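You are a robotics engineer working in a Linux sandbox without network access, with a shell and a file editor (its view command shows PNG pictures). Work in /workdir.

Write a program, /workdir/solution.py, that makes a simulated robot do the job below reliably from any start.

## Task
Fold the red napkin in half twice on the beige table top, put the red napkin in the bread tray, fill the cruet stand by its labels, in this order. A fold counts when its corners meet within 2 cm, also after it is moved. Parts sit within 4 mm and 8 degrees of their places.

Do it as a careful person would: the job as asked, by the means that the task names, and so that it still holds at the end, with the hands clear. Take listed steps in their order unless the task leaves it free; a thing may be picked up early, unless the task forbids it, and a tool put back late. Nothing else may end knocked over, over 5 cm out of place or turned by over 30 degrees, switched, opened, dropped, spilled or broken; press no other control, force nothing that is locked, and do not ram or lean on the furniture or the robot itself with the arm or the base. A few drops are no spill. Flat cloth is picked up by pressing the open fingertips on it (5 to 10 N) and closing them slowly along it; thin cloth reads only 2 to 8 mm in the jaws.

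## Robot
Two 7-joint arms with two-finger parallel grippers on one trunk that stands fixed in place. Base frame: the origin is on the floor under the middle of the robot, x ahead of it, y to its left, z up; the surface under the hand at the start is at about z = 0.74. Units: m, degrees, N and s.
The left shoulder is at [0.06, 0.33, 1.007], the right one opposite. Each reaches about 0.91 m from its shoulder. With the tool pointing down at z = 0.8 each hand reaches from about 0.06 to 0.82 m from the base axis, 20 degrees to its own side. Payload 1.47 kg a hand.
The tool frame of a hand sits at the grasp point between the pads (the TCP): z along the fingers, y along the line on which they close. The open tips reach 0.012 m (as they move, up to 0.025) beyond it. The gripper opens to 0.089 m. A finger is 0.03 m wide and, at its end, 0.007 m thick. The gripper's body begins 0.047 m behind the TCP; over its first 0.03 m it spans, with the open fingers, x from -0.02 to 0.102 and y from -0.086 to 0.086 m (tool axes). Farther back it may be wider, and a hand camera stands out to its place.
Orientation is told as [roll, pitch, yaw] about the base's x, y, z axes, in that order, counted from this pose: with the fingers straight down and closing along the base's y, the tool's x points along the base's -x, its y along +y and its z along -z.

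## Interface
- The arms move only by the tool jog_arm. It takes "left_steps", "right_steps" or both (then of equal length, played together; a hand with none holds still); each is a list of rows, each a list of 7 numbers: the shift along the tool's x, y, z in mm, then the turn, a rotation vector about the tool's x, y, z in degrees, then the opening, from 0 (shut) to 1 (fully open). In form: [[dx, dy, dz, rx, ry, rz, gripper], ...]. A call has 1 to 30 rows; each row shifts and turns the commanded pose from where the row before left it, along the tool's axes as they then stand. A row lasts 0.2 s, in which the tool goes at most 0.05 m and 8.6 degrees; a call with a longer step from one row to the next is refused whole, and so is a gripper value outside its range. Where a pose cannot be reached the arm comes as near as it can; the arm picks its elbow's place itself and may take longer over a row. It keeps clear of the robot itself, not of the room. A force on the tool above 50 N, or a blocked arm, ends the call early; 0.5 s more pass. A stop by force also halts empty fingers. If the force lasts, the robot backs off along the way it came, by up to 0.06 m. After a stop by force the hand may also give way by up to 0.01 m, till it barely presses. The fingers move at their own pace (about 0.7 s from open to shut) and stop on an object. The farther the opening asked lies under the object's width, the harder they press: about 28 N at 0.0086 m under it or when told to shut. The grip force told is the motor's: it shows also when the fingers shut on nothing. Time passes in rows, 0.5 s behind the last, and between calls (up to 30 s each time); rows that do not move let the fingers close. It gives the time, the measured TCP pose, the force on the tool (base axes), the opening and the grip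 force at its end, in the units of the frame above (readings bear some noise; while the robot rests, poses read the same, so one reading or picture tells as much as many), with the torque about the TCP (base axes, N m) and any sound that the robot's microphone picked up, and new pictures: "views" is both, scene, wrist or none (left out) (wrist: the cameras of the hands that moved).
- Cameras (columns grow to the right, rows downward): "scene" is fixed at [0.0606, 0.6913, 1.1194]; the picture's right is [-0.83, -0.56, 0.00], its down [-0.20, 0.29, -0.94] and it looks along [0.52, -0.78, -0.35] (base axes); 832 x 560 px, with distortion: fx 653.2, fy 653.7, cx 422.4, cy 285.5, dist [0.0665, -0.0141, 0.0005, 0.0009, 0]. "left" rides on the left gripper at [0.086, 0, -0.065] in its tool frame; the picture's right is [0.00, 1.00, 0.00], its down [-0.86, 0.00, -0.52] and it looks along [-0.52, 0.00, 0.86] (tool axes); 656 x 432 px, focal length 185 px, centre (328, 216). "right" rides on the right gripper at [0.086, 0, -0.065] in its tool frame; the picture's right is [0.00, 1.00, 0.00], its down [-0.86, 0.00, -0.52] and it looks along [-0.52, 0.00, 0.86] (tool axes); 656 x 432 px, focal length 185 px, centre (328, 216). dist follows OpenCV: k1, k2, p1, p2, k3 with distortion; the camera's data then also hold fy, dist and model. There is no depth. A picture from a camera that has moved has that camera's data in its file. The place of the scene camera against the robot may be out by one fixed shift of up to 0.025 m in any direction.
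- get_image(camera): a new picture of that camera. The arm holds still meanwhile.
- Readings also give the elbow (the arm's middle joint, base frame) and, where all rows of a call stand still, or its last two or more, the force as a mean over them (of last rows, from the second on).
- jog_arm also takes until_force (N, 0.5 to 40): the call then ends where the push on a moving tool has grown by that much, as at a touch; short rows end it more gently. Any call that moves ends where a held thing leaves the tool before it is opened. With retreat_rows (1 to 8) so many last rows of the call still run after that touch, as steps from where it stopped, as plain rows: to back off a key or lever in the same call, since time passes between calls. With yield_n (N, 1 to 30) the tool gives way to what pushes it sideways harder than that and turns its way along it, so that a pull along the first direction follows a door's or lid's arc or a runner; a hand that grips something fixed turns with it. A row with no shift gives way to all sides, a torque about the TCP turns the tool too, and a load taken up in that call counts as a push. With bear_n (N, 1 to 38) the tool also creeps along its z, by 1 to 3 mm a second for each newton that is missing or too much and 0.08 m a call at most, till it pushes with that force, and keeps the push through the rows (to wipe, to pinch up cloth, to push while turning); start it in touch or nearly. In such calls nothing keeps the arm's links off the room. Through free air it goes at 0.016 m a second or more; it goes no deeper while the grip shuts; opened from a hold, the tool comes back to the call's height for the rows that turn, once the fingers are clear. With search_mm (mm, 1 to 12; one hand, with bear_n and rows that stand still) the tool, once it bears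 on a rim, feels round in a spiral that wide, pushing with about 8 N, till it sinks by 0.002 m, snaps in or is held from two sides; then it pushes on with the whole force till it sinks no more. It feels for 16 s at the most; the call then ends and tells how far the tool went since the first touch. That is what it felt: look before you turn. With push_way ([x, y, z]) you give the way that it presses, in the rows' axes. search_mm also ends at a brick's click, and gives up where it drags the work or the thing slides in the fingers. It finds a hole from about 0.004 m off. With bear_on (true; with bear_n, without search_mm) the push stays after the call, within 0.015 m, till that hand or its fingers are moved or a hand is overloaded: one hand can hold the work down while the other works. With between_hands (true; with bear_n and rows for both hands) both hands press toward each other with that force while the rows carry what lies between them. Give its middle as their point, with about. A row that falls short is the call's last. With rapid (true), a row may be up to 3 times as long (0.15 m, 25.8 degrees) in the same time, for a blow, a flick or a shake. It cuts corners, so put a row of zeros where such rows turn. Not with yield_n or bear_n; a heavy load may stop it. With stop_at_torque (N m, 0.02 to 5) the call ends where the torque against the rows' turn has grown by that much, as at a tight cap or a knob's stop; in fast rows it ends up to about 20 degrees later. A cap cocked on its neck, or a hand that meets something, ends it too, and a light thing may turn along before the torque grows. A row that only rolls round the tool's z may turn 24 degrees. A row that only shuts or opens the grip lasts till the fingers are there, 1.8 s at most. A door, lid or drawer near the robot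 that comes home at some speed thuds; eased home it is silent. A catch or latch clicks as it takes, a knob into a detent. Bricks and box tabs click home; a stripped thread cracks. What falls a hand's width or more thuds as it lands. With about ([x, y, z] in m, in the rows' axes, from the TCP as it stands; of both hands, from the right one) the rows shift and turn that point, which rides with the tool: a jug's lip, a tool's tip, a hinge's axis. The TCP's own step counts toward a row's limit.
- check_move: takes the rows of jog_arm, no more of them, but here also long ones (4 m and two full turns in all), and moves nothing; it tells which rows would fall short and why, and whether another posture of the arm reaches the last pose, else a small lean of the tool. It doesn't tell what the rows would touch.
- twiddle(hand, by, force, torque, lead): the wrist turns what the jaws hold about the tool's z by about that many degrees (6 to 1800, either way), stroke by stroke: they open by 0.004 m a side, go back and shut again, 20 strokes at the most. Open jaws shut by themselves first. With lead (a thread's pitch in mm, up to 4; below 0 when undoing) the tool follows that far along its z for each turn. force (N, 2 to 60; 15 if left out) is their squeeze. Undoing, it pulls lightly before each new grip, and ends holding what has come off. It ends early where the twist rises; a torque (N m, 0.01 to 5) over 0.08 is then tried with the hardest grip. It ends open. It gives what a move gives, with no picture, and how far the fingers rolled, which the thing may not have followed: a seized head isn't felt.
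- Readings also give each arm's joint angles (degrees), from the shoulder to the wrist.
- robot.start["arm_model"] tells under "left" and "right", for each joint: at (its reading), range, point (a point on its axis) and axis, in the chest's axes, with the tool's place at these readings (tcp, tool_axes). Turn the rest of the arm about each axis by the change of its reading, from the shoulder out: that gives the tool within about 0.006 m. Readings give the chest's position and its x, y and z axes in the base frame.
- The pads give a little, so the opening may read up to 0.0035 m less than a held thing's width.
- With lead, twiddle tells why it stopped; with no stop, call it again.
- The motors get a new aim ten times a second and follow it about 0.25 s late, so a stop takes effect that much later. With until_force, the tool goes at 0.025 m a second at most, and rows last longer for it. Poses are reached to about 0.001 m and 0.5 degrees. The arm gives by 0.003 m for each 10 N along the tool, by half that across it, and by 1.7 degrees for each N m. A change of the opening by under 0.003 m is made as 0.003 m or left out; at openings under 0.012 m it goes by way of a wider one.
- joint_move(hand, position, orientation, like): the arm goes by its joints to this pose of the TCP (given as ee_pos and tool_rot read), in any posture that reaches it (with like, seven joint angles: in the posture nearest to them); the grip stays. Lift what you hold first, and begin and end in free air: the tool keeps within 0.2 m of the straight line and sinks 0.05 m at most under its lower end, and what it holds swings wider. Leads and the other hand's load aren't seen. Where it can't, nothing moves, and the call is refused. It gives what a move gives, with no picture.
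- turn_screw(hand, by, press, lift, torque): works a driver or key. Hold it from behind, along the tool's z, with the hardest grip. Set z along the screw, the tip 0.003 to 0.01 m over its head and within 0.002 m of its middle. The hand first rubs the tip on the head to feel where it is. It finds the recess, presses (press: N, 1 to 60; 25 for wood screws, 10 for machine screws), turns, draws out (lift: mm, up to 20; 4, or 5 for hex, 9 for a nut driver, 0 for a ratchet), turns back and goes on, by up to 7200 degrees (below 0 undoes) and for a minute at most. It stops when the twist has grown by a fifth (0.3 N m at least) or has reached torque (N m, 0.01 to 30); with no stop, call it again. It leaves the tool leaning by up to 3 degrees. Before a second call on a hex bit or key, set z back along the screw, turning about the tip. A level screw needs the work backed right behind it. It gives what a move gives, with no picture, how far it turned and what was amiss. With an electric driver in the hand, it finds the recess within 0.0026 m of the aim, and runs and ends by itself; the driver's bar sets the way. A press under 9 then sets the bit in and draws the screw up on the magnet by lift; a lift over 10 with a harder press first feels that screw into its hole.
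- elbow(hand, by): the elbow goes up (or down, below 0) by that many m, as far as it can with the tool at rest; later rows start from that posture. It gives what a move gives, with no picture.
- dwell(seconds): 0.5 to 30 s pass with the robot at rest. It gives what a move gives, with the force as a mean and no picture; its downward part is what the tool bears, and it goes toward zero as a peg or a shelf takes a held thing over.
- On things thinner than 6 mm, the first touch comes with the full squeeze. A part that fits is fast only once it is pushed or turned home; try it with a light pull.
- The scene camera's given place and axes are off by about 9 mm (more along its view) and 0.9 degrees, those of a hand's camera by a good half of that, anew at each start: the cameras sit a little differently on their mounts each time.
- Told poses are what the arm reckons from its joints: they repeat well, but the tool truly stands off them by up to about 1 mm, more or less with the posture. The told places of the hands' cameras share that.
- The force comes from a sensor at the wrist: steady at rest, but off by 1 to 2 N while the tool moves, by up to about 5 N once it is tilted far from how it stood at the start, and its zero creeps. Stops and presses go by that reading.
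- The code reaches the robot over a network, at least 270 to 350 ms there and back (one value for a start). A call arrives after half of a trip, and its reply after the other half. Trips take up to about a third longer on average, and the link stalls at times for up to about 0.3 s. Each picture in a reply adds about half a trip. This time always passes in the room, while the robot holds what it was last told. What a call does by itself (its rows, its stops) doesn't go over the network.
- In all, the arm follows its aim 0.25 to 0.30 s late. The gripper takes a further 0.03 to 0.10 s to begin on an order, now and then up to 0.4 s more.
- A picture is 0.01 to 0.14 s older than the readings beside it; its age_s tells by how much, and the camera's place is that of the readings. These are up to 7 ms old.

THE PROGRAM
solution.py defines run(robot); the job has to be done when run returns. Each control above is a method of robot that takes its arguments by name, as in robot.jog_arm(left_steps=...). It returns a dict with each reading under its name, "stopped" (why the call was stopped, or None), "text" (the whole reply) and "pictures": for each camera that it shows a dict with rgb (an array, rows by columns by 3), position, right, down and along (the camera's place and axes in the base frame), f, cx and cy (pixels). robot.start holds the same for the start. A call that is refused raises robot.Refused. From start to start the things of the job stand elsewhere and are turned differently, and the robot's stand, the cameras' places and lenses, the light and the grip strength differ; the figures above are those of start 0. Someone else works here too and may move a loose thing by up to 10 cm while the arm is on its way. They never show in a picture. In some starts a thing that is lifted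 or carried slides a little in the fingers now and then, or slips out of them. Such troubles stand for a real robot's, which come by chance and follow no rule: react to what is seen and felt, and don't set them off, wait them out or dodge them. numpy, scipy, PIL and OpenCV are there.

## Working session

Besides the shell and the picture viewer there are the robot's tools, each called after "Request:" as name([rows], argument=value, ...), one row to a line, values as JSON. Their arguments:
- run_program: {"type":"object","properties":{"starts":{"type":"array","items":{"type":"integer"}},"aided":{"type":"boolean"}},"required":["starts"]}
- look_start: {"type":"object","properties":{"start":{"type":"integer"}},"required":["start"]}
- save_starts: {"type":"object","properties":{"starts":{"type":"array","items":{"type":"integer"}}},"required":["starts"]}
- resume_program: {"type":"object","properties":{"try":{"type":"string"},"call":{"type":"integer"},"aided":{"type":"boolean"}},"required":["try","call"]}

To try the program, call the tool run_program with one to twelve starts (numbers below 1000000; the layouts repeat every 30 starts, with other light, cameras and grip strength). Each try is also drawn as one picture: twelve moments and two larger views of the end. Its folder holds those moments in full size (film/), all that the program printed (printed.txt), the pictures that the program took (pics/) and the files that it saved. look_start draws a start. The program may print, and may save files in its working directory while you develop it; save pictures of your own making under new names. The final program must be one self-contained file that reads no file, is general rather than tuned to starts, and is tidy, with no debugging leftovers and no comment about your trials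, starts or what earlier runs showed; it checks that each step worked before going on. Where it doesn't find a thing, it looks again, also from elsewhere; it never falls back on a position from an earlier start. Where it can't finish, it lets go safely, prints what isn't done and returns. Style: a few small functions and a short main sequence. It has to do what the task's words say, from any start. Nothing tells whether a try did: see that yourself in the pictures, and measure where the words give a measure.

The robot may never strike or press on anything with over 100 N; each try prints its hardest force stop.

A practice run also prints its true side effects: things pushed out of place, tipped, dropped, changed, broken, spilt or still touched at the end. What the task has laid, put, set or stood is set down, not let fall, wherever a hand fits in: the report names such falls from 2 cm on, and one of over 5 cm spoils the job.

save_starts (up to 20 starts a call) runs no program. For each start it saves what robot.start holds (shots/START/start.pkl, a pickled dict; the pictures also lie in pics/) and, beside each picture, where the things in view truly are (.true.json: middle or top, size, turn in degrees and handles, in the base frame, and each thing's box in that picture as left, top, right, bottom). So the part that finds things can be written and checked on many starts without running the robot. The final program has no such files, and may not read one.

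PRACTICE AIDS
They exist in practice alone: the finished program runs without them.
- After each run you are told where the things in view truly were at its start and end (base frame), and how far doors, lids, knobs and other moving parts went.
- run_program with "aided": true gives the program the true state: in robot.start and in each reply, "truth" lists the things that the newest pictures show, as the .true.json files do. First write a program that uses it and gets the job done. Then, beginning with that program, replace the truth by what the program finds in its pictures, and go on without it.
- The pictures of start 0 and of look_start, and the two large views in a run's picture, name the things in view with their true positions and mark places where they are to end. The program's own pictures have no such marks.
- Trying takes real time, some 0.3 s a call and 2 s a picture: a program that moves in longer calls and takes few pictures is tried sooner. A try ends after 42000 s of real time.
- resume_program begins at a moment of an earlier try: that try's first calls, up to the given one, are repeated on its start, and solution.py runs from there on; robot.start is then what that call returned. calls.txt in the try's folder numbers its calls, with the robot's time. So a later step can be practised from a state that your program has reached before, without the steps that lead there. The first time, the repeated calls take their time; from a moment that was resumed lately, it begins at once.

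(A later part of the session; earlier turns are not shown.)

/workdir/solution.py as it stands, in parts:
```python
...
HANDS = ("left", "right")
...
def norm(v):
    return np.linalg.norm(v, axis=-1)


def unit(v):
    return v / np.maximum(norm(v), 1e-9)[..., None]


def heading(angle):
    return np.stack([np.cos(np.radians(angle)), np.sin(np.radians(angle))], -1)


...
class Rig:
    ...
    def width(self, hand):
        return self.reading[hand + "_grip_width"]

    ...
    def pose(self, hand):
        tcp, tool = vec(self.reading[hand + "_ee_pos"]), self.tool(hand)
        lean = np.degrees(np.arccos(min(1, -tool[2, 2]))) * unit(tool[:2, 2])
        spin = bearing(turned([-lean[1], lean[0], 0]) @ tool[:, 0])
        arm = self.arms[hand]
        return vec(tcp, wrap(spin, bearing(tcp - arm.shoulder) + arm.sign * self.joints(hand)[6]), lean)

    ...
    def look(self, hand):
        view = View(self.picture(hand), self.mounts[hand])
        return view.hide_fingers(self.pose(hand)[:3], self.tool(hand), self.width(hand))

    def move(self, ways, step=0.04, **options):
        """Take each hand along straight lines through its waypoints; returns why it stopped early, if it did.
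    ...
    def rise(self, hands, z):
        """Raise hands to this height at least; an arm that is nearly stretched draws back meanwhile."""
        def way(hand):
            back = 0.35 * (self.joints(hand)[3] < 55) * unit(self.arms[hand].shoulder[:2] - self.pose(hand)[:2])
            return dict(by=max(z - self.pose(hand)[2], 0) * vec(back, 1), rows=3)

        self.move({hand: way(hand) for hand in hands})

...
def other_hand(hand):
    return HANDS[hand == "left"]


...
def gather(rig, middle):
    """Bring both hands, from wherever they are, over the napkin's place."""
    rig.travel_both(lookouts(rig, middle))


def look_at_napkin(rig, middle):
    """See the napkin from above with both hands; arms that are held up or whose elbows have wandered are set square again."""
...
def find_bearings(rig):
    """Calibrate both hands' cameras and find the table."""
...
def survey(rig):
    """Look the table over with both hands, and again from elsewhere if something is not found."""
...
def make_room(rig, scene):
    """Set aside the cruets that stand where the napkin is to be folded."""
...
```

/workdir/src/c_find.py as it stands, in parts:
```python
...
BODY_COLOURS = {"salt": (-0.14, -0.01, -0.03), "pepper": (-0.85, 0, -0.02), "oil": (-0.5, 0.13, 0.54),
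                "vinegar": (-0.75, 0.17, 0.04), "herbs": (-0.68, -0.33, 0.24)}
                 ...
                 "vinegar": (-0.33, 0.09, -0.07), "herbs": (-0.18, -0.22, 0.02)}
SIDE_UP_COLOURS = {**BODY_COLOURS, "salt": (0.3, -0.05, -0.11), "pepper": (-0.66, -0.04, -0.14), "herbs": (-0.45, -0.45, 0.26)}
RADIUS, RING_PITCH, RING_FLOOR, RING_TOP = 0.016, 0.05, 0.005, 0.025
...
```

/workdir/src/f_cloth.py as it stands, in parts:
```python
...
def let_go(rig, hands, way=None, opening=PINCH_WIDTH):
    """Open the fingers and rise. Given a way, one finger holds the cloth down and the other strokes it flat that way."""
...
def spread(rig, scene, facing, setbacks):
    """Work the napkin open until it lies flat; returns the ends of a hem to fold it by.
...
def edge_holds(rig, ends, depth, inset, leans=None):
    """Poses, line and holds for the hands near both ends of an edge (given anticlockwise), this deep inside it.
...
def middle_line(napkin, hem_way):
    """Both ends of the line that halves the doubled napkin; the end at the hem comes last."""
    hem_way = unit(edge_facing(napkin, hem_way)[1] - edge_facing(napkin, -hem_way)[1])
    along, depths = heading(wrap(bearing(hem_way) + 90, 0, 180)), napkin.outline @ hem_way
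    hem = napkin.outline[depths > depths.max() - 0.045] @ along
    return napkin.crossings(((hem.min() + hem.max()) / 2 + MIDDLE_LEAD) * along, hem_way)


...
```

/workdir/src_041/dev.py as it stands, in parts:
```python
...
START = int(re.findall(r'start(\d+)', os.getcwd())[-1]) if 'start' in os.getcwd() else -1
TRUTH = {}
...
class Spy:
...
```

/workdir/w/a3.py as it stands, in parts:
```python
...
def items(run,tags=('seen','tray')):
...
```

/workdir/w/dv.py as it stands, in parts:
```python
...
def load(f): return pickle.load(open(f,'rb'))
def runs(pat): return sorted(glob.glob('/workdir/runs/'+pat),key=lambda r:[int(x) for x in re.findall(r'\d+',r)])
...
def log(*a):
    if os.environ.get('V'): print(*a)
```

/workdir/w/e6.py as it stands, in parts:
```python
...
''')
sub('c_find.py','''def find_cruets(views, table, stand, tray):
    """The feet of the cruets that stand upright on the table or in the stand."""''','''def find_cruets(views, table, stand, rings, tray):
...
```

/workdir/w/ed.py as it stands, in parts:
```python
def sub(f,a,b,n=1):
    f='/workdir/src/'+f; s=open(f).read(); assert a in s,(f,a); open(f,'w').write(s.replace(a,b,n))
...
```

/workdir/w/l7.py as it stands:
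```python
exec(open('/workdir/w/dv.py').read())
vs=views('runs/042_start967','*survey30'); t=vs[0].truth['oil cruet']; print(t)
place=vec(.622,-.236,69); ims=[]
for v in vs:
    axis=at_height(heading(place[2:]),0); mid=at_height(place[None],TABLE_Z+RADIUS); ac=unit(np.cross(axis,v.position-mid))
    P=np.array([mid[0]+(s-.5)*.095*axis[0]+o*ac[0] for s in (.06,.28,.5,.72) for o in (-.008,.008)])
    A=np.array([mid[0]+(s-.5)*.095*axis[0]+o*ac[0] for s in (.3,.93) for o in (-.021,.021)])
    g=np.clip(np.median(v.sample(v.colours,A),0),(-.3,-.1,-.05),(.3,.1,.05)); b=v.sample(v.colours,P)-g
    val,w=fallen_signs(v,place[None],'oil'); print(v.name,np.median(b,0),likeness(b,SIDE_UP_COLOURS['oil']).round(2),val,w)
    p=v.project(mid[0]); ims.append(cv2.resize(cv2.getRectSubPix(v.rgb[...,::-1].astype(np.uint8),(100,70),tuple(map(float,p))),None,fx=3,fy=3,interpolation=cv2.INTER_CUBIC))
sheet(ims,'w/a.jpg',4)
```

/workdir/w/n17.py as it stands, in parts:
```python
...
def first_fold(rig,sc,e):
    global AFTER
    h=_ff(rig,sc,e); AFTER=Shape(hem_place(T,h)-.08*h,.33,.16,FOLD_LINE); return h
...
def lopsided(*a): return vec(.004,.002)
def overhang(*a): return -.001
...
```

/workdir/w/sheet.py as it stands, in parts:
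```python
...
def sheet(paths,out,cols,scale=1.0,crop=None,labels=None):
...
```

View /workdir/w/a.jpg

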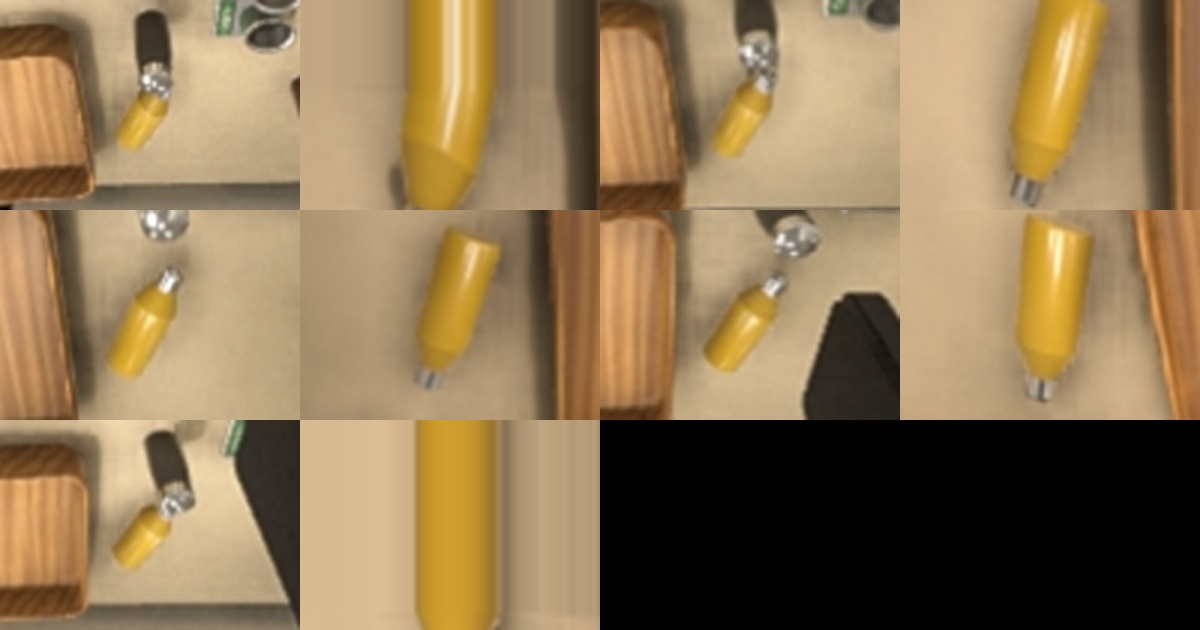

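```bash
cd /workdir && python3 - <<'EOF'
exec(open('w/ed.py').read())
sub('c_find.py','''SIDE_UP_COLOURS = {**BODY_COLOURS, "salt": (0.3, -0.05, -0.11), "pepper": (-0.66, -0.04, -0.14), "herbs": (-0.45, -0.45, 0.26)}''',
'''SIDE_UP_COLOURS = {"salt": (0.3, -0.05, -0.11), "pepper": (-0.66, -0.04, -0.14), "oil": (-0.22, 0.1, 0.68),
                   "vinegar": (-0.75, 0.17, 0.04), "herbs": (-0.45, -0.45, 0.26)}''')
EOF
python3 w/l7.py | cut -c1-130 | tail -10; cat w/b9.py; python3 w/b9.py 042; python3 w/b9.py 041;  python3 w/b9.py 040
```

```text
967_034_left_survey30 [-0.107  0.081  0.531] [0.84 0.54 0.91 0.62 0.65 0.87 0.   0.01] [0.626] [0.092]
967_035_right_survey30 [-0.071  0.045  0.282] [0.   0.   0.   0.   0.84 0.55 0.93 0.85] [0.141] [0.]
967_037_left_survey30 [-0.335  0.089  0.57 ] [0.71 0.84 0.82 0.87 0.74 0.87 0.08 0.07] [0.741] [0.203]
967_038_right_survey30 [-0.233  0.101  0.76 ] [0.99 0.85 0.6  0.73 0.86 0.81 0.98 0.95] [1.363] [1.]
967_040_left_survey30 [-0.21   0.095  0.581] [0.87 0.97 0.97 0.88 0.85 0.73 0.57 0.6 ] [1.033] [0.448]
967_041_right_survey30 [-0.151  0.1    0.689] [0.28 0.71 0.9  0.87 0.76 0.99 0.98 0.9 ] [1.097] [1.]
967_043_left_survey30 [-0.265  0.1    0.571] [0.71 0.96 0.83 0.8  0.88 0.24 0.28 0.45] [0.82] [0.27]
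967_044_right_survey30 [-0.21   0.101  0.757] [0.65 0.73 0.9  0.84 0.84 0.94 0.95 0.93] [1.152] [0.883]
967_046_left_survey30 [-0.204  0.076  0.531] [0.56 0.66 0.73 0.61 0.62 0.68 0.06 0.01] [0.58] [0.085]
967_047_right_survey30 [ 0.     0.001 -0.   ] [0.   0.   0.   0.   0.   0.   0.91 0.  ] [0.061] [0.]
import sys,glob,re,numpy as np
def cs(l): return np.array(eval(l[l.index('[['):l.index(']]')+2]))
for r in sys.argv[1:]:
  for d in sorted(glob.glob(f'runs/{r}_*')):
    L=open(d+'/log.txt').read().split('\n'); o=[]; LAB=None
    for i,l in enumerate(L):
        w=l.split()
        if l.startswith('LAB'): LAB=eval(l[4:])
        if l.startswith('MID'):
            hand=w[1]; ends=cs(l); hem=(ends[1]-ends[0])/np.linalg.norm(ends[1]-ends[0])
            j=i-1
            while not L[j].startswith('  NAP'): j-=1
            pre=cs(L[j])[LAB]
            k=i+1; W={}
            while k<len(L) and not L[k].startswith('  NAP pinched') and not L[k].startswith('ROUND'):
                if ' pinched ' in L[k]: W[L[k].split()[4]]=float(L[k].split()[-1])*1e3
                k+=1
            if k>=len(L) or not L[k].startswith('  NAP pinched'): continue
            post=cs(L[k])[LAB]; al=pre[1,:2]-pre[2,:2]; al/=np.linalg.norm(al)
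            mv=((post-pre)[:,:2]@al*1e3*[-1,-1,1,1]).round().astype(int)
            off=[((pre[0]-pre[1])[:2]@hem*1e3).round(),((pre[3]-pre[2])[:2]@hem*1e3).round()]
            other=[h for h in W if h!=hand][0]
            o.append('%s%.1f/%.1f T%d,%d B%d,%d o%d,%d'%(hand[0],W[hand],W[other],mv[0],mv[3],mv[1],mv[2],*off))
        if l.startswith('LAB') and o: o.append('|')
    if o: print(d[5:8],d[-3:],'  '.join(o))
041 934 l2.0/3.5 T12,20 B11,16 o-2,-6  l2.0/2.7 T12,10 B14,2 o-2,-1  l10.0/2.0 T13,16 B16,11 o-5,0
041 935 r2.3/2.6 T25,16 B15,15 o-8,3
041 937 l2.4/1.9 T14,25 B14,27 o1,-5
041 941 l2.7/2.7 T17,20 B14,19 o-6,0
041 943 r2.9/2.9 T13,21 B11,18 o-9,-1
041 946 r2.4/4.4 T14,20 B12,19 o-10,2
041 948 l2.9/2.9 T11,28 B11,19 o8,-2  l5.9/8.4 T18,15 B14,15 o22,-15  l3.5/3.3 T24,20 B20,19 o23,-15  |  |
041 955 r2.0/4.4 T16,21 B15,16 o-6,0  r9.6/2.8 T20,13 B12,14 o-5,3  r10.0/2.4 T14,15 B13,14 o2,3  |  |  r2.0/2.4 T14,20 B12,18 o-5,-1  r2.8/10.4 T24,16 B24,9 o-3,-2  r2.0/2.0 T31,15 B15,12 o-8,-2
040 900 l6.3/2.6 T24,20 B11,16 o-3,-5  |  r2.3/5.3 T25,12 B24,14 o-5,-8  r2.6/1.7 T24,11 B22,10 o20,-9  r2.6/2.6 T28,13 B28,12 o4,-11  |  r1.7/2.6 T28,16 B30,16 o0,-30  r1.7/2.6 T3,11 B2,10 o-3,-30  r2.3/2.6 T0,11 B-1,11 o-3,-30  |  |  l2.3/2.0 T21,19 B14,19 o2,-15  |  |  l2.6/2.0 T10,16 B11,17 o-1,-10
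040 901 l3.2/1.9 T19,17 B16,17 o-29,-3
040 902 r2.5/2.2 T18,18 B16,19 o4,-37
040 905 l2.7/2.7 T23,23 B22,24 o-4,-10  |  |  l3.7/3.1 T21,19 B19,22 o-5,-20
040 907 l2.3/2.3 T8,23 B6,21 o-1,-12
040 911 r2.7/2.4 T17,22 B18,18 o3,10  r3.2/2.7 T18,21 B15,19 o1,11  r2.0/2.7 T13,18 B14,18 o0,17  |  |  |  l2.4/2.4 T13,24 B13,19 o-4,-3
040 913 r1.9/2.4 T20,16 B21,19 o5,19  r2.9/2.9 T19,19 B16,21 o5,18
040 915 l5.1/3.2 T14,16 B14,15 o14,-11
040 916 r2.8/2.8 T11,20 B14,20 o-11,-13
040 919 r8.3/3.3 T21,18 B15,17 o-1,-7  r9.9/3.3 T11,16 B10,15 o0,-6  r9.9/2.6 T12,16 B12,15 o1,-6  |  |  |  |  |  |  |  l2.0/2.0 T14,20 B11,18 o-7,-9  l2.3/2.3 T13,16 B14,16 o-5,-11
040 922 l3.3/3.0 T15,19 B15,18 o-4,-13  |  |  |  l1.5/0.0 T21,14 B18,16 o-26,-7  l3.3/0.0 T29,23 B30,23 o-28,-7  l8.1/0.0 T11,13 B13,11 o-25,-7
040 923 r2.3/3.1 T15,21 B13,26 o0,-24  r3.1/2.9 T14,21 B15,20 o1,-28  |  |  r2.3/3.6 T24,26 B13,26 o1,-10  |  |  r3.1/3.9 T20,23 B16,19 o10,-10
```

```bash
cd /workdir && for s in 960 977 964 984; do echo == $s; grep -nE "HEMGAP|ST (f1|pre|mid|free|seen)|LOPSIDED|MID|pinched" runs/042_start$s/log.txt | awk '/HEMGAP/{f=1} f' | cut -c1-230 | sed 's/ Q .*//' | head -24; done
```

```text
== 960
68:HEMGAP left 2 [[1.0, -2.0], [-0.0, -1.0], [0.0, 0.0]]
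70:HEMGAP right 6 [[-3.0, -5.0], [-5.0, -2.0], [0.0, 0.0]]
74:MID left [[0.5524, 0.0904], [0.4713, 0.2359]] {'left': [0.4779, 0.2241, 0.7698, 119.1427, 6.3308, -11.3543], 'right': [0.5444, 0.1049, 0.7684, -60.8573, -2.9219, 5.2405]}
75:ST pre 336 [[683.0, -30.0, 753.0], [690.0, -26.0, 741.0], [356.0, -23.0, 741.0], [354.0, -27.0, 741.0]] top 15
76:#113 t259.7 wall696 pinched left [  0.478   0.223   0.784 119.023   6.624 -11.535] q [  8.   9.   5. 144.  27.  20. 107.] F [-0.1, -0.2, 0.2] w 0.0111
77:#113 t259.7 wall696 pinched right [  0.544   0.105   0.778 -60.905  -2.83    5.291] q [37. 47.  4. 80.  4. 52. 99.] F [-0.1, 0.4, 0.3] w 0.0069
78:LOPSIDED 1 4 -2
79:ST mid 295 [[658.0, -36.0, 752.0], [673.0, -34.0, 741.0], [377.0, -30.0, 741.0], [381.0, -28.0, 741.0]] top 61
80:ST free 145 [[510.0, 92.0, 752.0], [558.0, -25.0, 741.0], [470.0, -12.0, 740.0], [516.0, 114.0, 742.0]] top 50
82:ST seen 145 [[510.0, 92.0, 752.0], [558.0, -25.0, 741.0], [470.0, -12.0, 740.0], [516.0, 114.0, 742.0]] top 50
== 977
81:HEMGAP left 2 [[-1.0, -2.0], [-1.0, -2.0], [0.0, 0.0]]
83:HEMGAP right 7 [[-2.0, 5.0], [-4.0, 6.0], [0.0, 0.0]]
87:MID left [[0.5585, 0.1827], [0.4978, 0.333]] {'left': [0.5029, 0.3204, 0.7698, 112.0038, 4.8707, -12.0531], 'right': [0.5523, 0.198, 0.7684, -67.9962, -2.248, 5.563]}
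88:ST pre 338 [[753.0, 122.0, 742.0], [747.0, 120.0, 741.0], [414.0, 126.0, 741.0], [417.0, 118.0, 742.0]] top 14
89:#132 t290.9 wall605 pinched left [  0.503   0.319   0.782 111.623   5.01  -12.106] q [  1.  13.  -2. 138.  28.  28.  86.] F [-0.2, 0.1, -0.3] w 0.002
90:#132 t290.9 wall605 pinched right [  0.552   0.199   0.777 -68.195  -2.247   5.348] q [ 49.  67.  -8.  44.  14.  67. 109.] F [0.2, -1.1, -0.5] w 0.0024
91:LOPSIDED 5 -3 -8
92:ST mid 283 [[724.0, 125.0, 741.0], [725.0, 120.0, 741.0], [442.0, 120.0, 741.0], [447.0, 114.0, 742.0]] top 57
93:ST free 76 [[557.0, 256.0, 741.0], [585.0, 199.0, 741.0], [559.0, 180.0, 741.0], [539.0, 252.0, 741.0]] top 34
95:ST seen 76 [[564.0, 240.0, 741.0], [591.0, 183.0, 741.0], [564.0, 164.0, 741.0], [546.0, 237.0, 741.0]] top 34
104:ST seen 110 [[-159.0, -360.0, 745.0], [-123.0, -422.0, 745.0], [-135.0, -467.0, 745.0], [-159.0, -380.0, 746.0]] top 32
== 964
66:HEMGAP left 4 [[0.0, -4.0], [-1.0, -3.0], [0.0, 0.0]]
68:HEMGAP right 9 [[-7.0, -2.0], [-9.0, 0.0], [0.0, 0.0]]
72:MID left [[0.4858, 0.1349], [0.4323, 0.2886]] {'left': [0.4367, 0.2757, 0.7698, 109.1936, 4.2739, -12.2774], 'right': [0.4803, 0.1505, 0.7684, -70.8064, -1.9726, 5.6665]}
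73:ST pre 326 [[663.0, 132.0, 743.0], [665.0, 130.0, 741.0], [339.0, 137.0, 741.0], [338.0, 127.0, 742.0]] top 20
74:#111 t237.3 wall552 pinched left [  0.437   0.274   0.783 109.189   4.147 -12.216] q [-15.   3.  21. 151.  28.  23.  90.] F [0.5, 0.6, 0.0] w 0.0027
75:#111 t237.3 wall552 pinched right [  0.479   0.151   0.78  -70.595  -2.087   5.626] q [ 57.  44. -12.  86.  18.  49. 107.] F [0.4, -0.2, 0.0] w 0.0024
76:LOPSIDED -12 11 -20
77:ST mid 273 [[644.0, 127.0, 743.0], [642.0, 127.0, 741.0], [371.0, 137.0, 741.0], [382.0, 133.0, 742.0]] top 59
81:#122 t258.2 wall625 pinched left [ 0.577  0.274  0.782 18.5   -0.031 -0.221] q [-13.  27.  20. 117. -14.  39.  34.] F [-0.3, 0.1, 0.8] w 0.0024
82:#122 t258.2 wall625 pinched right [ 0.326  0.19   0.781 18.5    0.19  -0.253] q [ 63.  35.   0. 100.  -1.  45.  45.] F [0.2, -0.2, 0.1] w 0.0019
88:#132 t286.2 wall723 pinched left [ 0.473  0.205  0.783 75.901  0.097 -0.437] q [  1.  12.  15. 137.  -6.  31.  97.] F [0.3, -0.1, 0.8] w 0.0019
89:#132 t286.2 wall723 pinched right [   0.441    0.059    0.78  -103.9     -0.194    0.048] q [ 55.  29. -10. 111.   7.  41. 144.] F [0.1, 0.0, 0.3] w 0.0024
95:#142 t325.0 wall854 pinched left [  0.604   0.082   0.781 -61.8    -0.095   0.176] q [  4.  40.  24.  95. -21.  49. -24.] F [0.3, 0.1, 0.7] w 0.0024
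96:#142 t325.0 wall854 pinched right [ 0.339  0.092  0.781  5.5   -0.199 -0.019] q [ 51.  23.   6. 120.  -4.  37.  53.] F [0.2, -0.4, 0.2] w 0.0019
103:#154 t359.0 wall967 pinched left [ 0.583  0.172  0.78  31.4   -0.052  0.085] q [  3.  30.  15. 110. -11.  41.  56.] F [0.0, 0.2, 0.3] w 0.0019
104:#154 t359.0 wall967 pinched right [ 0.367  0.05   0.782 31.5   -0.19   0.118] q [ 40.  21.  11. 124.  -6.  36.  24.] F [0.3, -0.1, 0.0] w 0.0035
110:#164 t387.9 wall1055 pinched left [ 0.616  0.06   0.78  -8.299 -0.241 -0.268] q [  6.  44.  25.  89. -22.  52.  30.] F [0.3, 0.3, -0.2] w 0.0027
111:#164 t387.9 wall1055 pinched right [ 0.356  0.1    0.782 -8.4   -0.198  0.029] q [ 64.  26.  -9. 116.   6.  39.  59.] F [-0.1, -0.2, 0.5] w 0.01
118:#177 t422.4 wall1142 pinched left [ 0.603  0.065  0.78   7.4   -0.026  0.198] q [ 17.  39.  11.  94. -10.  48.  40.] F [0.4, 0.7, 0.6] w 0.0027
119:#177 t422.4 wall1142 pinched right [ 0.384  0.036  0.781  7.1   -0.149  0.385] q [ 37.  21.  11. 124.  -6.  35.  46.] F [0.1, -0.2, 0.3] w 0.0024
125:#187 t453.3 wall1227 pinched left [ 0.6    0.077  0.782  0.3    0.002 -0.3  ] q [  9.  39.  19.  96. -15.  48.  35.] F [0.5, 0.4, 0.2] w 0.0024
126:#187 t453.3 wall1227 pinched right [0.328 0.075 0.782 0.8   0.2   0.003] q [ 64.  20.  -8. 125.   4.  35.  53.] F [0.4, -0.4, -0.6] w 0.0019
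133:#200 t491.9 wall1306 pinched left [ 0.377  0.331  0.783 86.5    0.2   -0.012] q [  4.  -6.  -4. 160.  -1.  26.  87.] F [0.4, -0.1, 0.6] w 0.0019
134:#200 t491.9 wall1306 pinched right [ 0.359  0.039  0.782 86.501 -0.287  0.218] q [ 32.  19.  19. 127. -10.  35. -28.] F [-0.1, 0.5, 0.5] w 0.0019
== 984
70:HEMGAP left 3 [[-1.0, -2.0], [-3.0, -1.0], [0.0, 0.0]]
72:HEMGAP right 7 [[-6.0, -2.0], [-7.0, -0.0], [0.0, 0.0]]
76:MID left [[0.5783, 0.0821], [0.5087, 0.2305]] {'left': [0.5145, 0.2182, 0.7698, 115.1282, 5.5204, -11.7697], 'right': [0.5713, 0.0971, 0.7684, -64.8718, -2.5479, 5.4322]}
77:ST pre 336 [[718.0, -9.0, 744.0], [716.0, -6.0, 741.0], [382.0, -19.0, 745.0], [387.0, -4.0, 742.0]] top 14
78:#117 t276.4 wall742 pinched left [  0.515   0.217   0.784 115.088   5.508 -11.996] q [  9.  15.   3. 135.  25.  24. 105.] F [-0.3, 0.7, 0.7] w 0.002
79:#117 t276.4 wall742 pinched right [  0.571   0.098   0.778 -64.795  -2.645   5.386] q [ 37.  50.   1.  74.   6.  54. 100.] F [-0.4, 0.7, -0.3] w 0.002
80:LOPSIDED 31 42 -1
81:ST mid 303 [[687.0, -3.0, 744.0], [700.0, -5.0, 741.0], [398.0, -29.0, 746.0], [414.0, -4.0, 741.0]] top 56
85:#128 t297.5 wall813 pinched left [ 0.653  0.233  0.784 25.9   -0.046 -0.134] q [ 6. 38.  4. 95. -3. 47. 37.] F [0.3, 0.9, 1.4] w 0.0051
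86:#128 t297.5 wall813 pinched right [ 0.417  0.116  0.782 25.7    0.087 -0.18 ] q [ 40.  34.  12. 103. -10.  44.  32.] F [0.0, 0.3, 0.1] w 0.0031
92:#138 t326.5 wall917 pinched left [ 0.464  0.263  0.783 88.1    0.     0.   ] q [ 13.   9.  -4. 142.   1.  30.  97.] F [-0.1, 0.9, 0.5] w 0.0037
93:#138 t326.5 wall917 pinched right [  0.455  -0.038   0.782 -91.8    -0.097   0.103] q [ 31.  21.   5. 124.  -3.  36. 130.] F [0.0, 0.6, -0.1] w 0.002
99:#148 t352.0 wall1012 pinched left [ 0.56   0.271  0.783 86.1    0.     0.   ] q [ 11.  22.  -5. 121.   3.  37.  91.] F [-0.4, 1.0, 0.2] w 0.0027
100:#148 t352.0 wall1012 pinched right [  0.536  -0.004   0.781 -94.4    -0.506  -0.061] q [ 32.  34.   2. 102.  -1.  45. 130.] F [-0.2, 0.3, -0.3] w 0.0082
106:#158 t382.8 wall1124 pinched left [ 0.491  0.282  0.784 49.2    0.227 -0.196] q [ 10.  12.  -4. 137.   2.  31.  54.] F [-0.1, 0.6, 0.5] w 0.0024
107:#158 t382.8 wall1124 pinched right [  0.512   0.016   0.782 -39.8    -0.141  -0.013] q [ 31.  33.   7. 104.  -6.  44.  81.] F [-0.4, 0.7, -0.2] w 0.0017
114:#170 t408.5 wall1213 pinched left [ 0.512  0.269  0.782 89.1   -0.1    0.002] q [ 11.  16.  -3. 132.   2.  33.  96.] F [0.0, 1.1, 0.0] w 0.002
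115:#170 t408.5 wall1213 pinched right [  0.511   0.02    0.78  -90.7     0.098  -0.201] q [ 39.  33.  -1. 104.   0.  43. 128.] F [-0.4, 0.7, 0.0] w 0.0027
121:#180 t439.4 wall1320 pinched left [ 0.492  0.125  0.783 23.5    0.04  -0.092] q [ 18.  19.   7. 127.  -4.  35.  52.] F [-0.5, 0.8, 0.3] w 0.0017
122:#180 t439.4 wall1320 pinched right [  0.655  -0.044   0.78  -27.9     0.      0.   ] q [22. 50.  5. 75. -5. 56. 56.] F [-0.5, 0.4, 0.3] w 0.0027
129:#192 t476.6 wall1437 pinched left [ 0.619  0.173  0.782 37.6    0.     0.   ] q [ -3.  37.  22. 101. -18.  46.  65.] F [-0.1, 1.0, 0.5] w 0.002
130:#192 t476.6 wall1437 pinched right [ 0.4    0.002  0.784 37.6   -0.079 -0.061] q [ 33.  19.  11. 127.  -6.  35.  11.] F [-0.5, 0.5, -0.6] w 0.002
136:#202 t505.0 wall1518 pinched left [ 0.393  0.259  0.784 90.8   -0.097 -0.201] q [-16.  -2.  28. 155.   3.  27. 100.] F [0.0, 0.6, 0.2] w 0.002
137:#202 t505.0 wall1518 pinched right [  0.395  -0.029   0.782 -88.8     0.006  -0.3  ] q [ 63.  16. -20. 133.  10.  33. 124.] F [-0.4, 0.8, -0.2] w 0.002
```

```bash
cd /workdir && grep -hE "LOPSIDED" runs/042_*/log.txt /dev/null -H | sed 's/runs.042_start//;s/.log.txt//' ; for d in runs/042_*; do ls $d/shot_*_mid.pkl 2>/dev/null; done | wc -l; cat > w/m1.py <<'EOF'
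exec(open('/workdir/w/dv.py').read())
ims=[]
for r in runs('042_*'):
    L=open(r+'/log.txt').read().split('\n'); lops=[l for l in L if l.startswith('LOPSIDED')]
    for f,l in zip(sorted(glob.glob(r+'/shot_*_mid.pkl')),lops):
        im=load(f)['pic']['rgb'][...,::-1].copy(); im=cv2.resize(im[60:400,60:600],None,fx=.74,fy=.74,interpolation=cv2.INTER_AREA)
        cv2.putText(im,r[-3:]+' '+l[9:],(5,20),0,.7,(255,255,255),2); ims.append(im)
sheet(ims,'w/a.jpg',4)
EOF
python3 w/m1.py; diff <(sed -n '/^def pinch_middle/,/^def second_fold/p' src_041/f_cloth.py) <(sed -n '/^def pinch_middle/,/^def second_fold/p' src/f_cloth.py) | cut -c1-190
```

```text
960:LOPSIDED 1 4 -2
961:LOPSIDED -4 -5 -17
964:LOPSIDED -12 11 -20
964:LOPSIDED -13 0 6
965:LOPSIDED -5 0 -9
967:LOPSIDED 15 -10 3
971:LOPSIDED 27 -6 -8
973:LOPSIDED -1 10 -20
977:LOPSIDED 5 -3 -8
978:LOPSIDED 1 2 -20
984:LOPSIDED 31 42 -1
984:LOPSIDED 14 -21 -13
12
5,26c5,25
<     for _ in range(3):
<         napkin = look_at_napkin(rig, scene.spread)
<         if not 0.43 < napkin.area < 0.58:
<             return None
<         ends = middle_line(napkin, hem_way)
<         hem_way = unit(ends[1] - ends[0])
<         poses, line, holds = edge_holds(rig, ends, 0, 0.019, leans)
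<         rig.move({hand: [dict(to=pose, by=(0, 0, 0.08)), dict(by=(0, 0, -0.04))] for hand, pose in poses.items()})
<         rig.robot.tag = 'hover'
<         ends[1] += np.clip(overhang(rig.look(hem_hand), ends[1], hem_way), -0.008, 0.008) * hem_way
<         poses, line, holds = edge_holds(rig, ends, 0, 0.019, leans)
<         along = heading(line - 90)
<         log('MID', hem_hand, ends.round(4).tolist(), {h: p.round(4).tolist() for h, p in poses.items()}); state('pre', np.array([along, hem_way]))
<         if pinch(rig, poses, STILL, 10, (hem_hand, 0.002, 0.007)):
<             rig.move({hand: dict(by=(0, 0, 0.025)) for hand in holds})
<             rig.robot.tag = 'mid'
<             view = rig.look(hem_hand)
<             uneven = norm(lopsided(view, ends.mean(0), along, hem_way) - (MIDDLE_LEAD, 0.001))
<             log('LOPSIDED', *(1000 * lopsided(view, ends.mean(0), along, hem_way)).round().astype(int), round(1000 * overhang(view, ends[1] - 0.01 * hem_way, hem_way))); state('mid')
<             if uneven < 0.014 * slack(rig) and overhang(view, ends[1] - 0.01 * hem_way, hem_way) < 0:
<                 return holds, line
<             lay_back(rig, poses, along)
---
>     napkin = look_at_napkin(rig, scene.spread)
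>     if not 0.43 < napkin.area < 0.58:
>         return None
>     ends = middle_line(napkin, hem_way)
>     hem_way, poses = unit(ends[1] - ends[0]), edge_holds(rig, ends, 0, 0.019, leans)[0]
>     rig.move({hand: [dict(to=pose, by=(0, 0, 0.08)), dict(by=(0, 0, -0.04))] for hand, pose in poses.items()})
>     rig.robot.tag = 'hover'
>     ends[1] += np.clip(overhang(rig.look(hem_hand), ends[1], hem_way), -0.008, 0.008) * hem_way
>     poses, line, holds = edge_holds(rig, ends, 0, 0.019, leans)
>     log('MID', hem_hand, ends.round(4).tolist(), {h: p.round(4).tolist() for h, p in poses.items()}); state('pre', np.array([heading(line - 90), hem_way]))
>     if not pinch(rig, poses, STILL, 10):
>         return None
>     rig.move({hand: dict(by=(0, 0, 0.025)) for hand in holds})
>     rig.robot.tag = 'mid'
>     view = rig.look(hem_hand)
>     uneven = norm(lopsided(view, ends.mean(0), heading(line - 90), hem_way) - (MIDDLE_LEAD, 0.001))
>     log('LOPSIDED', *(1000 * lopsided(view, ends.mean(0), heading(line - 90), hem_way)).round().astype(int), round(1000 * overhang(view, ends[1] - 0.01 * hem_way, hem_way))); state('mid')
>     if uneven < 0.014 * slack(rig) and overhang(view, ends[1] - 0.01 * hem_way, hem_way) < 0.005:
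>         return holds, line
>     rig.move({hand: dict(z=pose[2] + 0.004) for hand, pose in poses.items()})
>     let_go(rig, poses)
```

View /workdir/w/a.jpg

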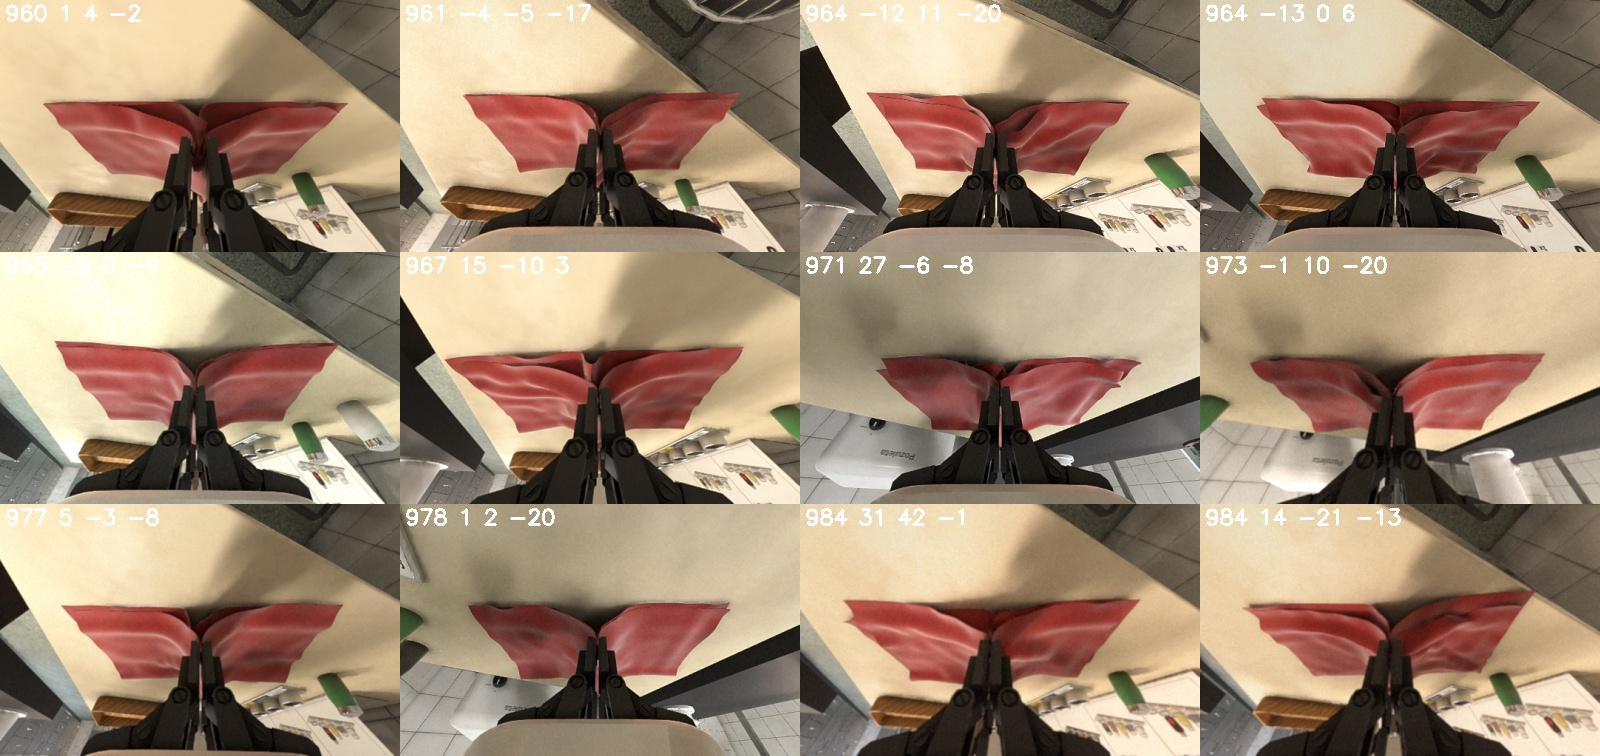

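```bash
cd /workdir && ls -t w/x*.py | head -40 | xargs wc -l | head -40; grep -nE "PINCH_WIDTH|VAR *=|VAR\.update|VARS" w/x*.py | cut -c1-210 | tail -30; cat w/x16.py; ls -d src*
```

```text
   39 w/x16.py
   33 w/x15.py
   13 w/x14.py
   64 w/x13.py
   36 w/x12.py
   44 w/x11.py
   58 w/x10.py
   36 w/x9.py
  118 w/x7.py
   33 w/x6.py
   39 w/x5.py
   72 w/x4.py
    9 w/x3.py
   46 w/x2.py
    8 w/x8.py
   51 w/x1.py
  699 total
w/x10.py:37:    VAR.update(inset=(0,.023)[START%2],flap=END_DEPTH-.012,iron=(.011,None)[(START//2+c)%2] if START%2==0 else (0,None)[(START//2+c)%2],two=k%3==0 and sc.table[0]>.58 and sc.table[1]<.03,shake=k%3!=
w/x11.py:15:    VAR.update(iron=k%3!=0,taut=k%2); log('F2 start',VAR,'sound',sound)
w/x12.py:13:        for k,st in VARS.items():
w/x12.py:21:    fly(rig,holds,end,line,VARS['base']); peek(rig,'layA','left'); state('layA')
w/x5.py:33:            VAR.update(iron=(k+j)%2,opening=(.04,.05)[(k+j)//2%2]); log('VAR',VAR['iron'],VAR['opening'])
w/x6.py:31:            VAR.update(landings=['ADCEB','EBDAC','DCEAB'][(k+j)%3],tray=[[(.012,.003),(.024,0)],[(.02,.003),(.006,0)]][(k+j)//3%2]); log('VAR',VAR['landings'],VAR['tray'])
w/x7.py:60:    global PINCH_WIDTH
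w/x7.py:67:        PINCH_WIDTH=width
w/x7.py:68:        ok=pinch(rig,hold_poses(rig,holds,at,PINCH_Z+.003+floor-TABLE_Z,line),heading(line-90)*(kind!='along'),10,('left',0,.02)); PINCH_WIDTH=.04
_Rig=Rig
class Rig(_Rig):
    def __init__(s,robot): super().__init__(robot); robot.rig=s
_pm=hem_gap
def hem_gap(rig,hem): state('f1',np.array([heading(wrap(bearing(hem)+90,0,180)),hem])); return _pm(rig,hem)
def slack(rig): return 1.0 if time.time()-_t0<1400 else 1.6
def topple(rig,scene):
    global release
    T=scene.table
    for k in range(3):
        name=list(CRUETS)[(START+k)%5]
        plan,spot=plan_parking(rig,scene,name,scene.cruets[name],lambda s:(s[:,0]>T[0]-.27)&(s[:,0]<T[0]-.03)&(np.abs(s[:,1]-T[1]-.03)<.25))
        if plan.merit>0: break
    else: return log('no topple')
    keep=release
    def lay_down(rig,hand,opening):
        if holding(rig,hand):
            arm=rig.arms[hand]; opts=[]
            for t in (plan.tilt+50,plan.tilt-50):
                p=hold_pose(spot-(0,0,.006),plan.place_spin,t); j,ok=arm.inverse(p[None],plan.posture[2])
                opts.append((arm.clearance(j,LOOSE,scene.obstacles(name)+[box(vec(T,TABLE_Z-.035),(.38,.36,.02))])[0] if ok[0] else -1,t,p))
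            m,t,p=max(opts,key=lambda o:o[0]); log('LAYDOWN',name,m,t)
            if m>-.005:
                rig.move({hand:[dict(by=(0,0,.012)),dict(to=p,by=(0,0,.018))]}); rig.move({hand:dict(by=(0,0,-.025))},until_force=2,step=.004)
                rig.move({hand:dict(opening=WIDE,rows=5)})
        keep(rig,hand,WIDE)
    release=lay_down; move_cruet(rig,scene,plan,spot); release=keep
def run(robot):
    global WALL
    WALL=1750; spy=Spy(robot); rig=Rig(spy)
    try:
        find_bearings(rig); scene=survey(rig)
        if START%3: topple(rig,scene); scene=take_stock(rig)
        scene=make_room(rig,scene); gather(rig,scene.spread); middle,ways=fold_twice(rig,scene)
        napkin,gap=inspect(rig,scene,middle,ways)
        if napkin.quartered():
            look_at_tray(rig,scene); ways=draw_into_tray(rig,scene,napkin,ways); inspect(rig,scene,scene.tray[:2],ways,True); stand_clear(rig)
    except Exception: log(traceback.format_exc())
    state('end'); log('FINISH t',spy.last['time'],'wall',round(time.time()-_t0))
src
src_030
src_031
src_032
src_033
src_034
src_035
src_036
src_037
src_038
src_039
src_040
src_040b
src_041
```

```bash
cd /workdir && sed -n '/^def lay_back/,/^def holds_cloth/p' src_041/f_cloth.py | head -14; cat > w/x17.py <<'EOF'
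_Rig=Rig
class Rig(_Rig):
    def __init__(s,robot): super().__init__(robot); robot.rig=s
def slack(rig): return 1.6
RNG=np.random.default_rng(START)
def corners_now(): return np.array(TRUTH['red napkin']['own_corners'])[LAB]
def trial(rig,scene,hem_way,k):
    v=dict(opening=RNG.choice([.04,.06]),speed=RNG.choice([.007,.0035]),force=RNG.choice([6,10,16]),inset=RNG.choice([.012,.019,.032]),lean=RNG.choice([13,4]))
    hem_hand=HANDS[int(hem_way[1]<0)]; fold_hand=other_hand(hem_hand)
    both=(19 if hem_hand=='left' else 16)+(v['inset']-.019)*230
    leans=(-v['lean'],both-v['lean']) if hem_hand=='left' else (v['lean']-both,v['lean'])
    napkin=look_at_napkin(rig,scene.spread)
    if not .41<napkin.area<.6: return None
    pre=corners_now(); ends=middle_line(napkin,hem_way); hem_way=unit(ends[1]-ends[0])
    if max(norm(pre[0]-pre[1]),norm(pre[2]-pre[3]))>.04: return None
    poses=edge_holds(rig,ends,0,.019,leans)[0]
    rig.move({hand:[dict(to=pose,by=(0,0,.08)),dict(by=(0,0,-.04),opening=v['opening'])] for hand,pose in poses.items()})
    rig.robot.tag='hover'
    ends[1]+=np.clip(overhang(rig.look(hem_hand),ends[1],hem_way),-.008,.008)*hem_way
    e2=ends.copy(); e2[1]-=(v['inset']-.019)*hem_way
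    poses,line,holds=edge_holds(rig,e2,0,.019,leans); along=heading(line-90)
    st=rig.move({hand:dict(to=pose,opening=v['opening'],rows=3) for hand,pose in poses.items()})
    if st: log('TRIAL stopped',st,v); rig.rise(HANDS,.85); return hem_way
    n=0
    for _ in range(3):
        if (gap:=max(map(rig.width,poses)))>.015:
            rig.opening.update(dict.fromkeys(poses,gap)); n+=1
            rig.move({hand:[dict(rows=5),dict(opening=0,rows=gap/v['speed'])] for hand in poses},bear_n=float(v['force']))
    rig.move({hand:dict(by=(0,0,.045),rows=2) for hand in poses})
    rig.robot.tag=f'mid{k}'; view=rig.look(hem_hand); post=corners_now()
    al=unit(pre[1,:2]-pre[2,:2]); mv=((post-pre)[:,:2]@al*1e3*[-1,-1,1,1]).round().astype(int).tolist()
    off=[round(float((pre[a]-pre[b])[:2]@hem_way*1e3)) for a,b in ((0,1),(3,2))]
    rel=lambda c:[round(float(norm((c[a]-c[b])[:2])*1e3)) for a,b in ((0,1),(3,2))]
    log('TRIAL',repr(dict({a:float(b) for a,b in v.items()},k=k,hand=hem_hand,n=n,w=[round(1e3*rig.width(h),1) for h in (hem_hand,fold_hand)],mv=mv,off=off,pre=rel(pre),post=rel(post),
        lop=(1e3*lopsided(view,ends.mean(0),along,hem_way)).round().astype(int).tolist(),over=round(1e3*overhang(view,ends[1]-.01*hem_way,hem_way)),top=TRUTH['red napkin']['top_z'])))
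    rig.move({hand:dict(z=pose[2]+.004) for hand,pose in poses.items()})
    let_go(rig,poses,along*(-1)**k,v['opening']+.015)
    return hem_way
def run(robot):
    global WALL
    WALL=1500; spy=Spy(robot); rig=Rig(spy); k=0
    try:
        find_bearings(rig); scene=make_room(rig,survey(rig)); gather(rig,scene.spread); hem_way=None; setbacks=0
        while time.time()-_t0<1400:
            hem_way=first_fold(rig,scene,spread(rig,scene,hem_way,setbacks)); setbacks=setbacks+1 if hem_way is None else 0
            WALL=1e9
            while hem_way is not None and time.time()-_t0<1750 and (w:=trial(rig,scene,hem_way,k)) is not None: hem_way=w; k+=1
            WALL=1500
    except Exception: log(traceback.format_exc())
    log('FINISH t',spy.last['time'],'wall',round(time.time()-_t0),'trials',k)
    raise SystemError('experiment only')
EOF
./mk.sh x17; python3 w/undef.py solution.py; cat w/n17.py | head -40
```

```text
def lay_back(rig, poses, along):
    """Set down a napkin that was pinched up along its middle, and stroke it flat both ways."""
    rig.move({hand: dict(z=pose[2] + 0.004) for hand, pose in poses.items()})
    let_go(rig, poses, along, 0.075)
    if touch_down(rig, poses, 0.004):
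        let_go(rig, poses, -along, 0.075)


def pinch_middle(rig, scene, hem_way):
    """Pinch up both layers of the doubled napkin, so that its halves are alike; returns the holds and their line, or None."""
    hem_hand = HANDS[int(hem_way[1] < 0)]
    leans = (-13, 6) if hem_hand == "left" else (-3, 13)
    for _ in range(3):
        napkin = look_at_napkin(rig, scene.spread)
src=open('w/n11.py').read(); exec(src[:src.index('seen=set()')])
def log(*a): print('   ',*a[:3]) if a[0] in('GAP','DONE x','TABLE OK','tray','F1 abort') else None
def find_tray(v,m,r): return m.copy(),1
class V:
    def sample(s,im,p): return np.ones(p.shape[:-1])
def redness(v): return None
Fake.look=lambda s,h: V()
_ff,_sf,_sl,_gf,_pt,_to,_do=first_fold,second_fold,slide,grip_fold,draw_into_tray,take_out,draw_out
def first_fold(rig,sc,e):
    global AFTER
    h=_ff(rig,sc,e); AFTER=Shape(hem_place(T,h)-.08*h,.33,.16,FOLD_LINE); return h
def second_fold(*a):
    global AFTER
    m,w=_sf(*a); AFTER=Shape(m+.02*w,.16,.16,bearing(w)); SHORT_BY[:]=[(.02,0)] if not N[0] else []; N[0]+=not N[0]; return m,w
def slide(rig,a,b,t):
    global AFTER
    _sl(rig,a,b,t); AFTER=Shape(b,.16,.16,0)
N=[0]
def draw_into_tray(rig,sc,n,ways):
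    global AFTER
    _w=Fake.width; Fake.width=lambda s,h:.008; r=_pt(rig,sc,n,ways); Fake.width=_w; AFTER=Shape(sc.tray[:2],.16,.16,sc.tray[2]); N[0]+=1
    SHORT_BY[:]=[(0,.025)] if N[0]==2 else []
    return r
def draw_out(*a):
    global AFTER
    r=_do(*a); AFTER=Shape(spread_place(T),.322,.322,0); return r
def take_out(*a):
    global AFTER
    _to(*a); AFTER=Shape(spread_place(T),.322,.322,0)
def lopsided(*a): return vec(.004,.002)
def overhang(*a): return -.001
for s in eval(sys.argv[1]):
    th=L[s]; st=load(f'shots/{s}/start.pkl'); rig=Fake(st); rig.sc=sc=rig.scene=mk(th); rig.out=[]; T=sc.table; sc.spread=spread_place(T); sc.fallen={}; SHORT_BY=[]
    make_room(rig,sc); AFTER=Shape(spread_place(T),.322,.322,0)
    print(s,fold_into_tray(rig,sc)); stand_clear(rig)
    print({(b[0],str(b[1]),b[-1]) if b[1]!='unlevel' else 'u' for b in map(lambda b:tuple(map(str,b)),rig.bad)})
Traceback (most recent call last):
  File "<string>", line 1, in <module>
    import solution
  File "/workdir/solution.py", line 1925, in <module>
    RNG=np.random.default_rng(START)
  File "numpy/random/_generator.pyx", line 5082, in numpy.random._generator.default_rng
  File "numpy/random/_pcg64.pyx", line 123, in numpy.random._pcg64.PCG64.__init__
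  File "numpy/random/bit_generator.pyx", line 535, in numpy.random.bit_generator.BitGenerator.__init__
  File "numpy/random/bit_generator.pyx", line 315, in numpy.random.bit_generator.SeedSequence.__init__
  File "numpy/random/bit_generator.pyx", line 389, in numpy.random.bit_generator.SeedSequence.get_assembled_entropy
  File "numpy/random/bit_generator.pyx", line 140, in numpy.random.bit_generator._coerce_to_uint32_array
  File "numpy/random/bit_generator.pyx", line 70, in numpy.random.bit_generator._int_to_uint32_array
ValueError: expected non-negative integer
Traceback (most recent call last):
  File "/workdir/w/undef.py", line 2, in <module>
    spec=importlib.util.spec_from_file_location('m',sys.argv[1]); m=importlib.util.module_from_spec(spec); spec.loader.exec_module(m)
                                                                                                           ~~~~~~~~~~~~~~~~~~~~~~~^^^
  File "/workdir/solution.py", line 1925, in <module>
    RNG=np.random.default_rng(START)
  File "numpy/random/_generator.pyx", line 5082, in numpy.random._generator.default_rng
  File "numpy/random/_pcg64.pyx", line 123, in numpy.random._pcg64.PCG64.__init__
  File "numpy/random/bit_generator.pyx", line 535, in numpy.random.bit_generator.BitGenerator.__init__
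  File "numpy/random/bit_generator.pyx", line 315, in numpy.random.bit_generator.SeedSequence.__init__
  File "numpy/random/bit_generator.pyx", line 389, in numpy.random.bit_generator.SeedSequence.get_assembled_entropy
  File "numpy/random/bit_generator.pyx", line 140, in numpy.random.bit_generator._coerce_to_uint32_array
  File "numpy/random/bit_generator.pyx", line 70, in numpy.random.bit_generator._int_to_uint32_array
ValueError: expected non-negative integer
```

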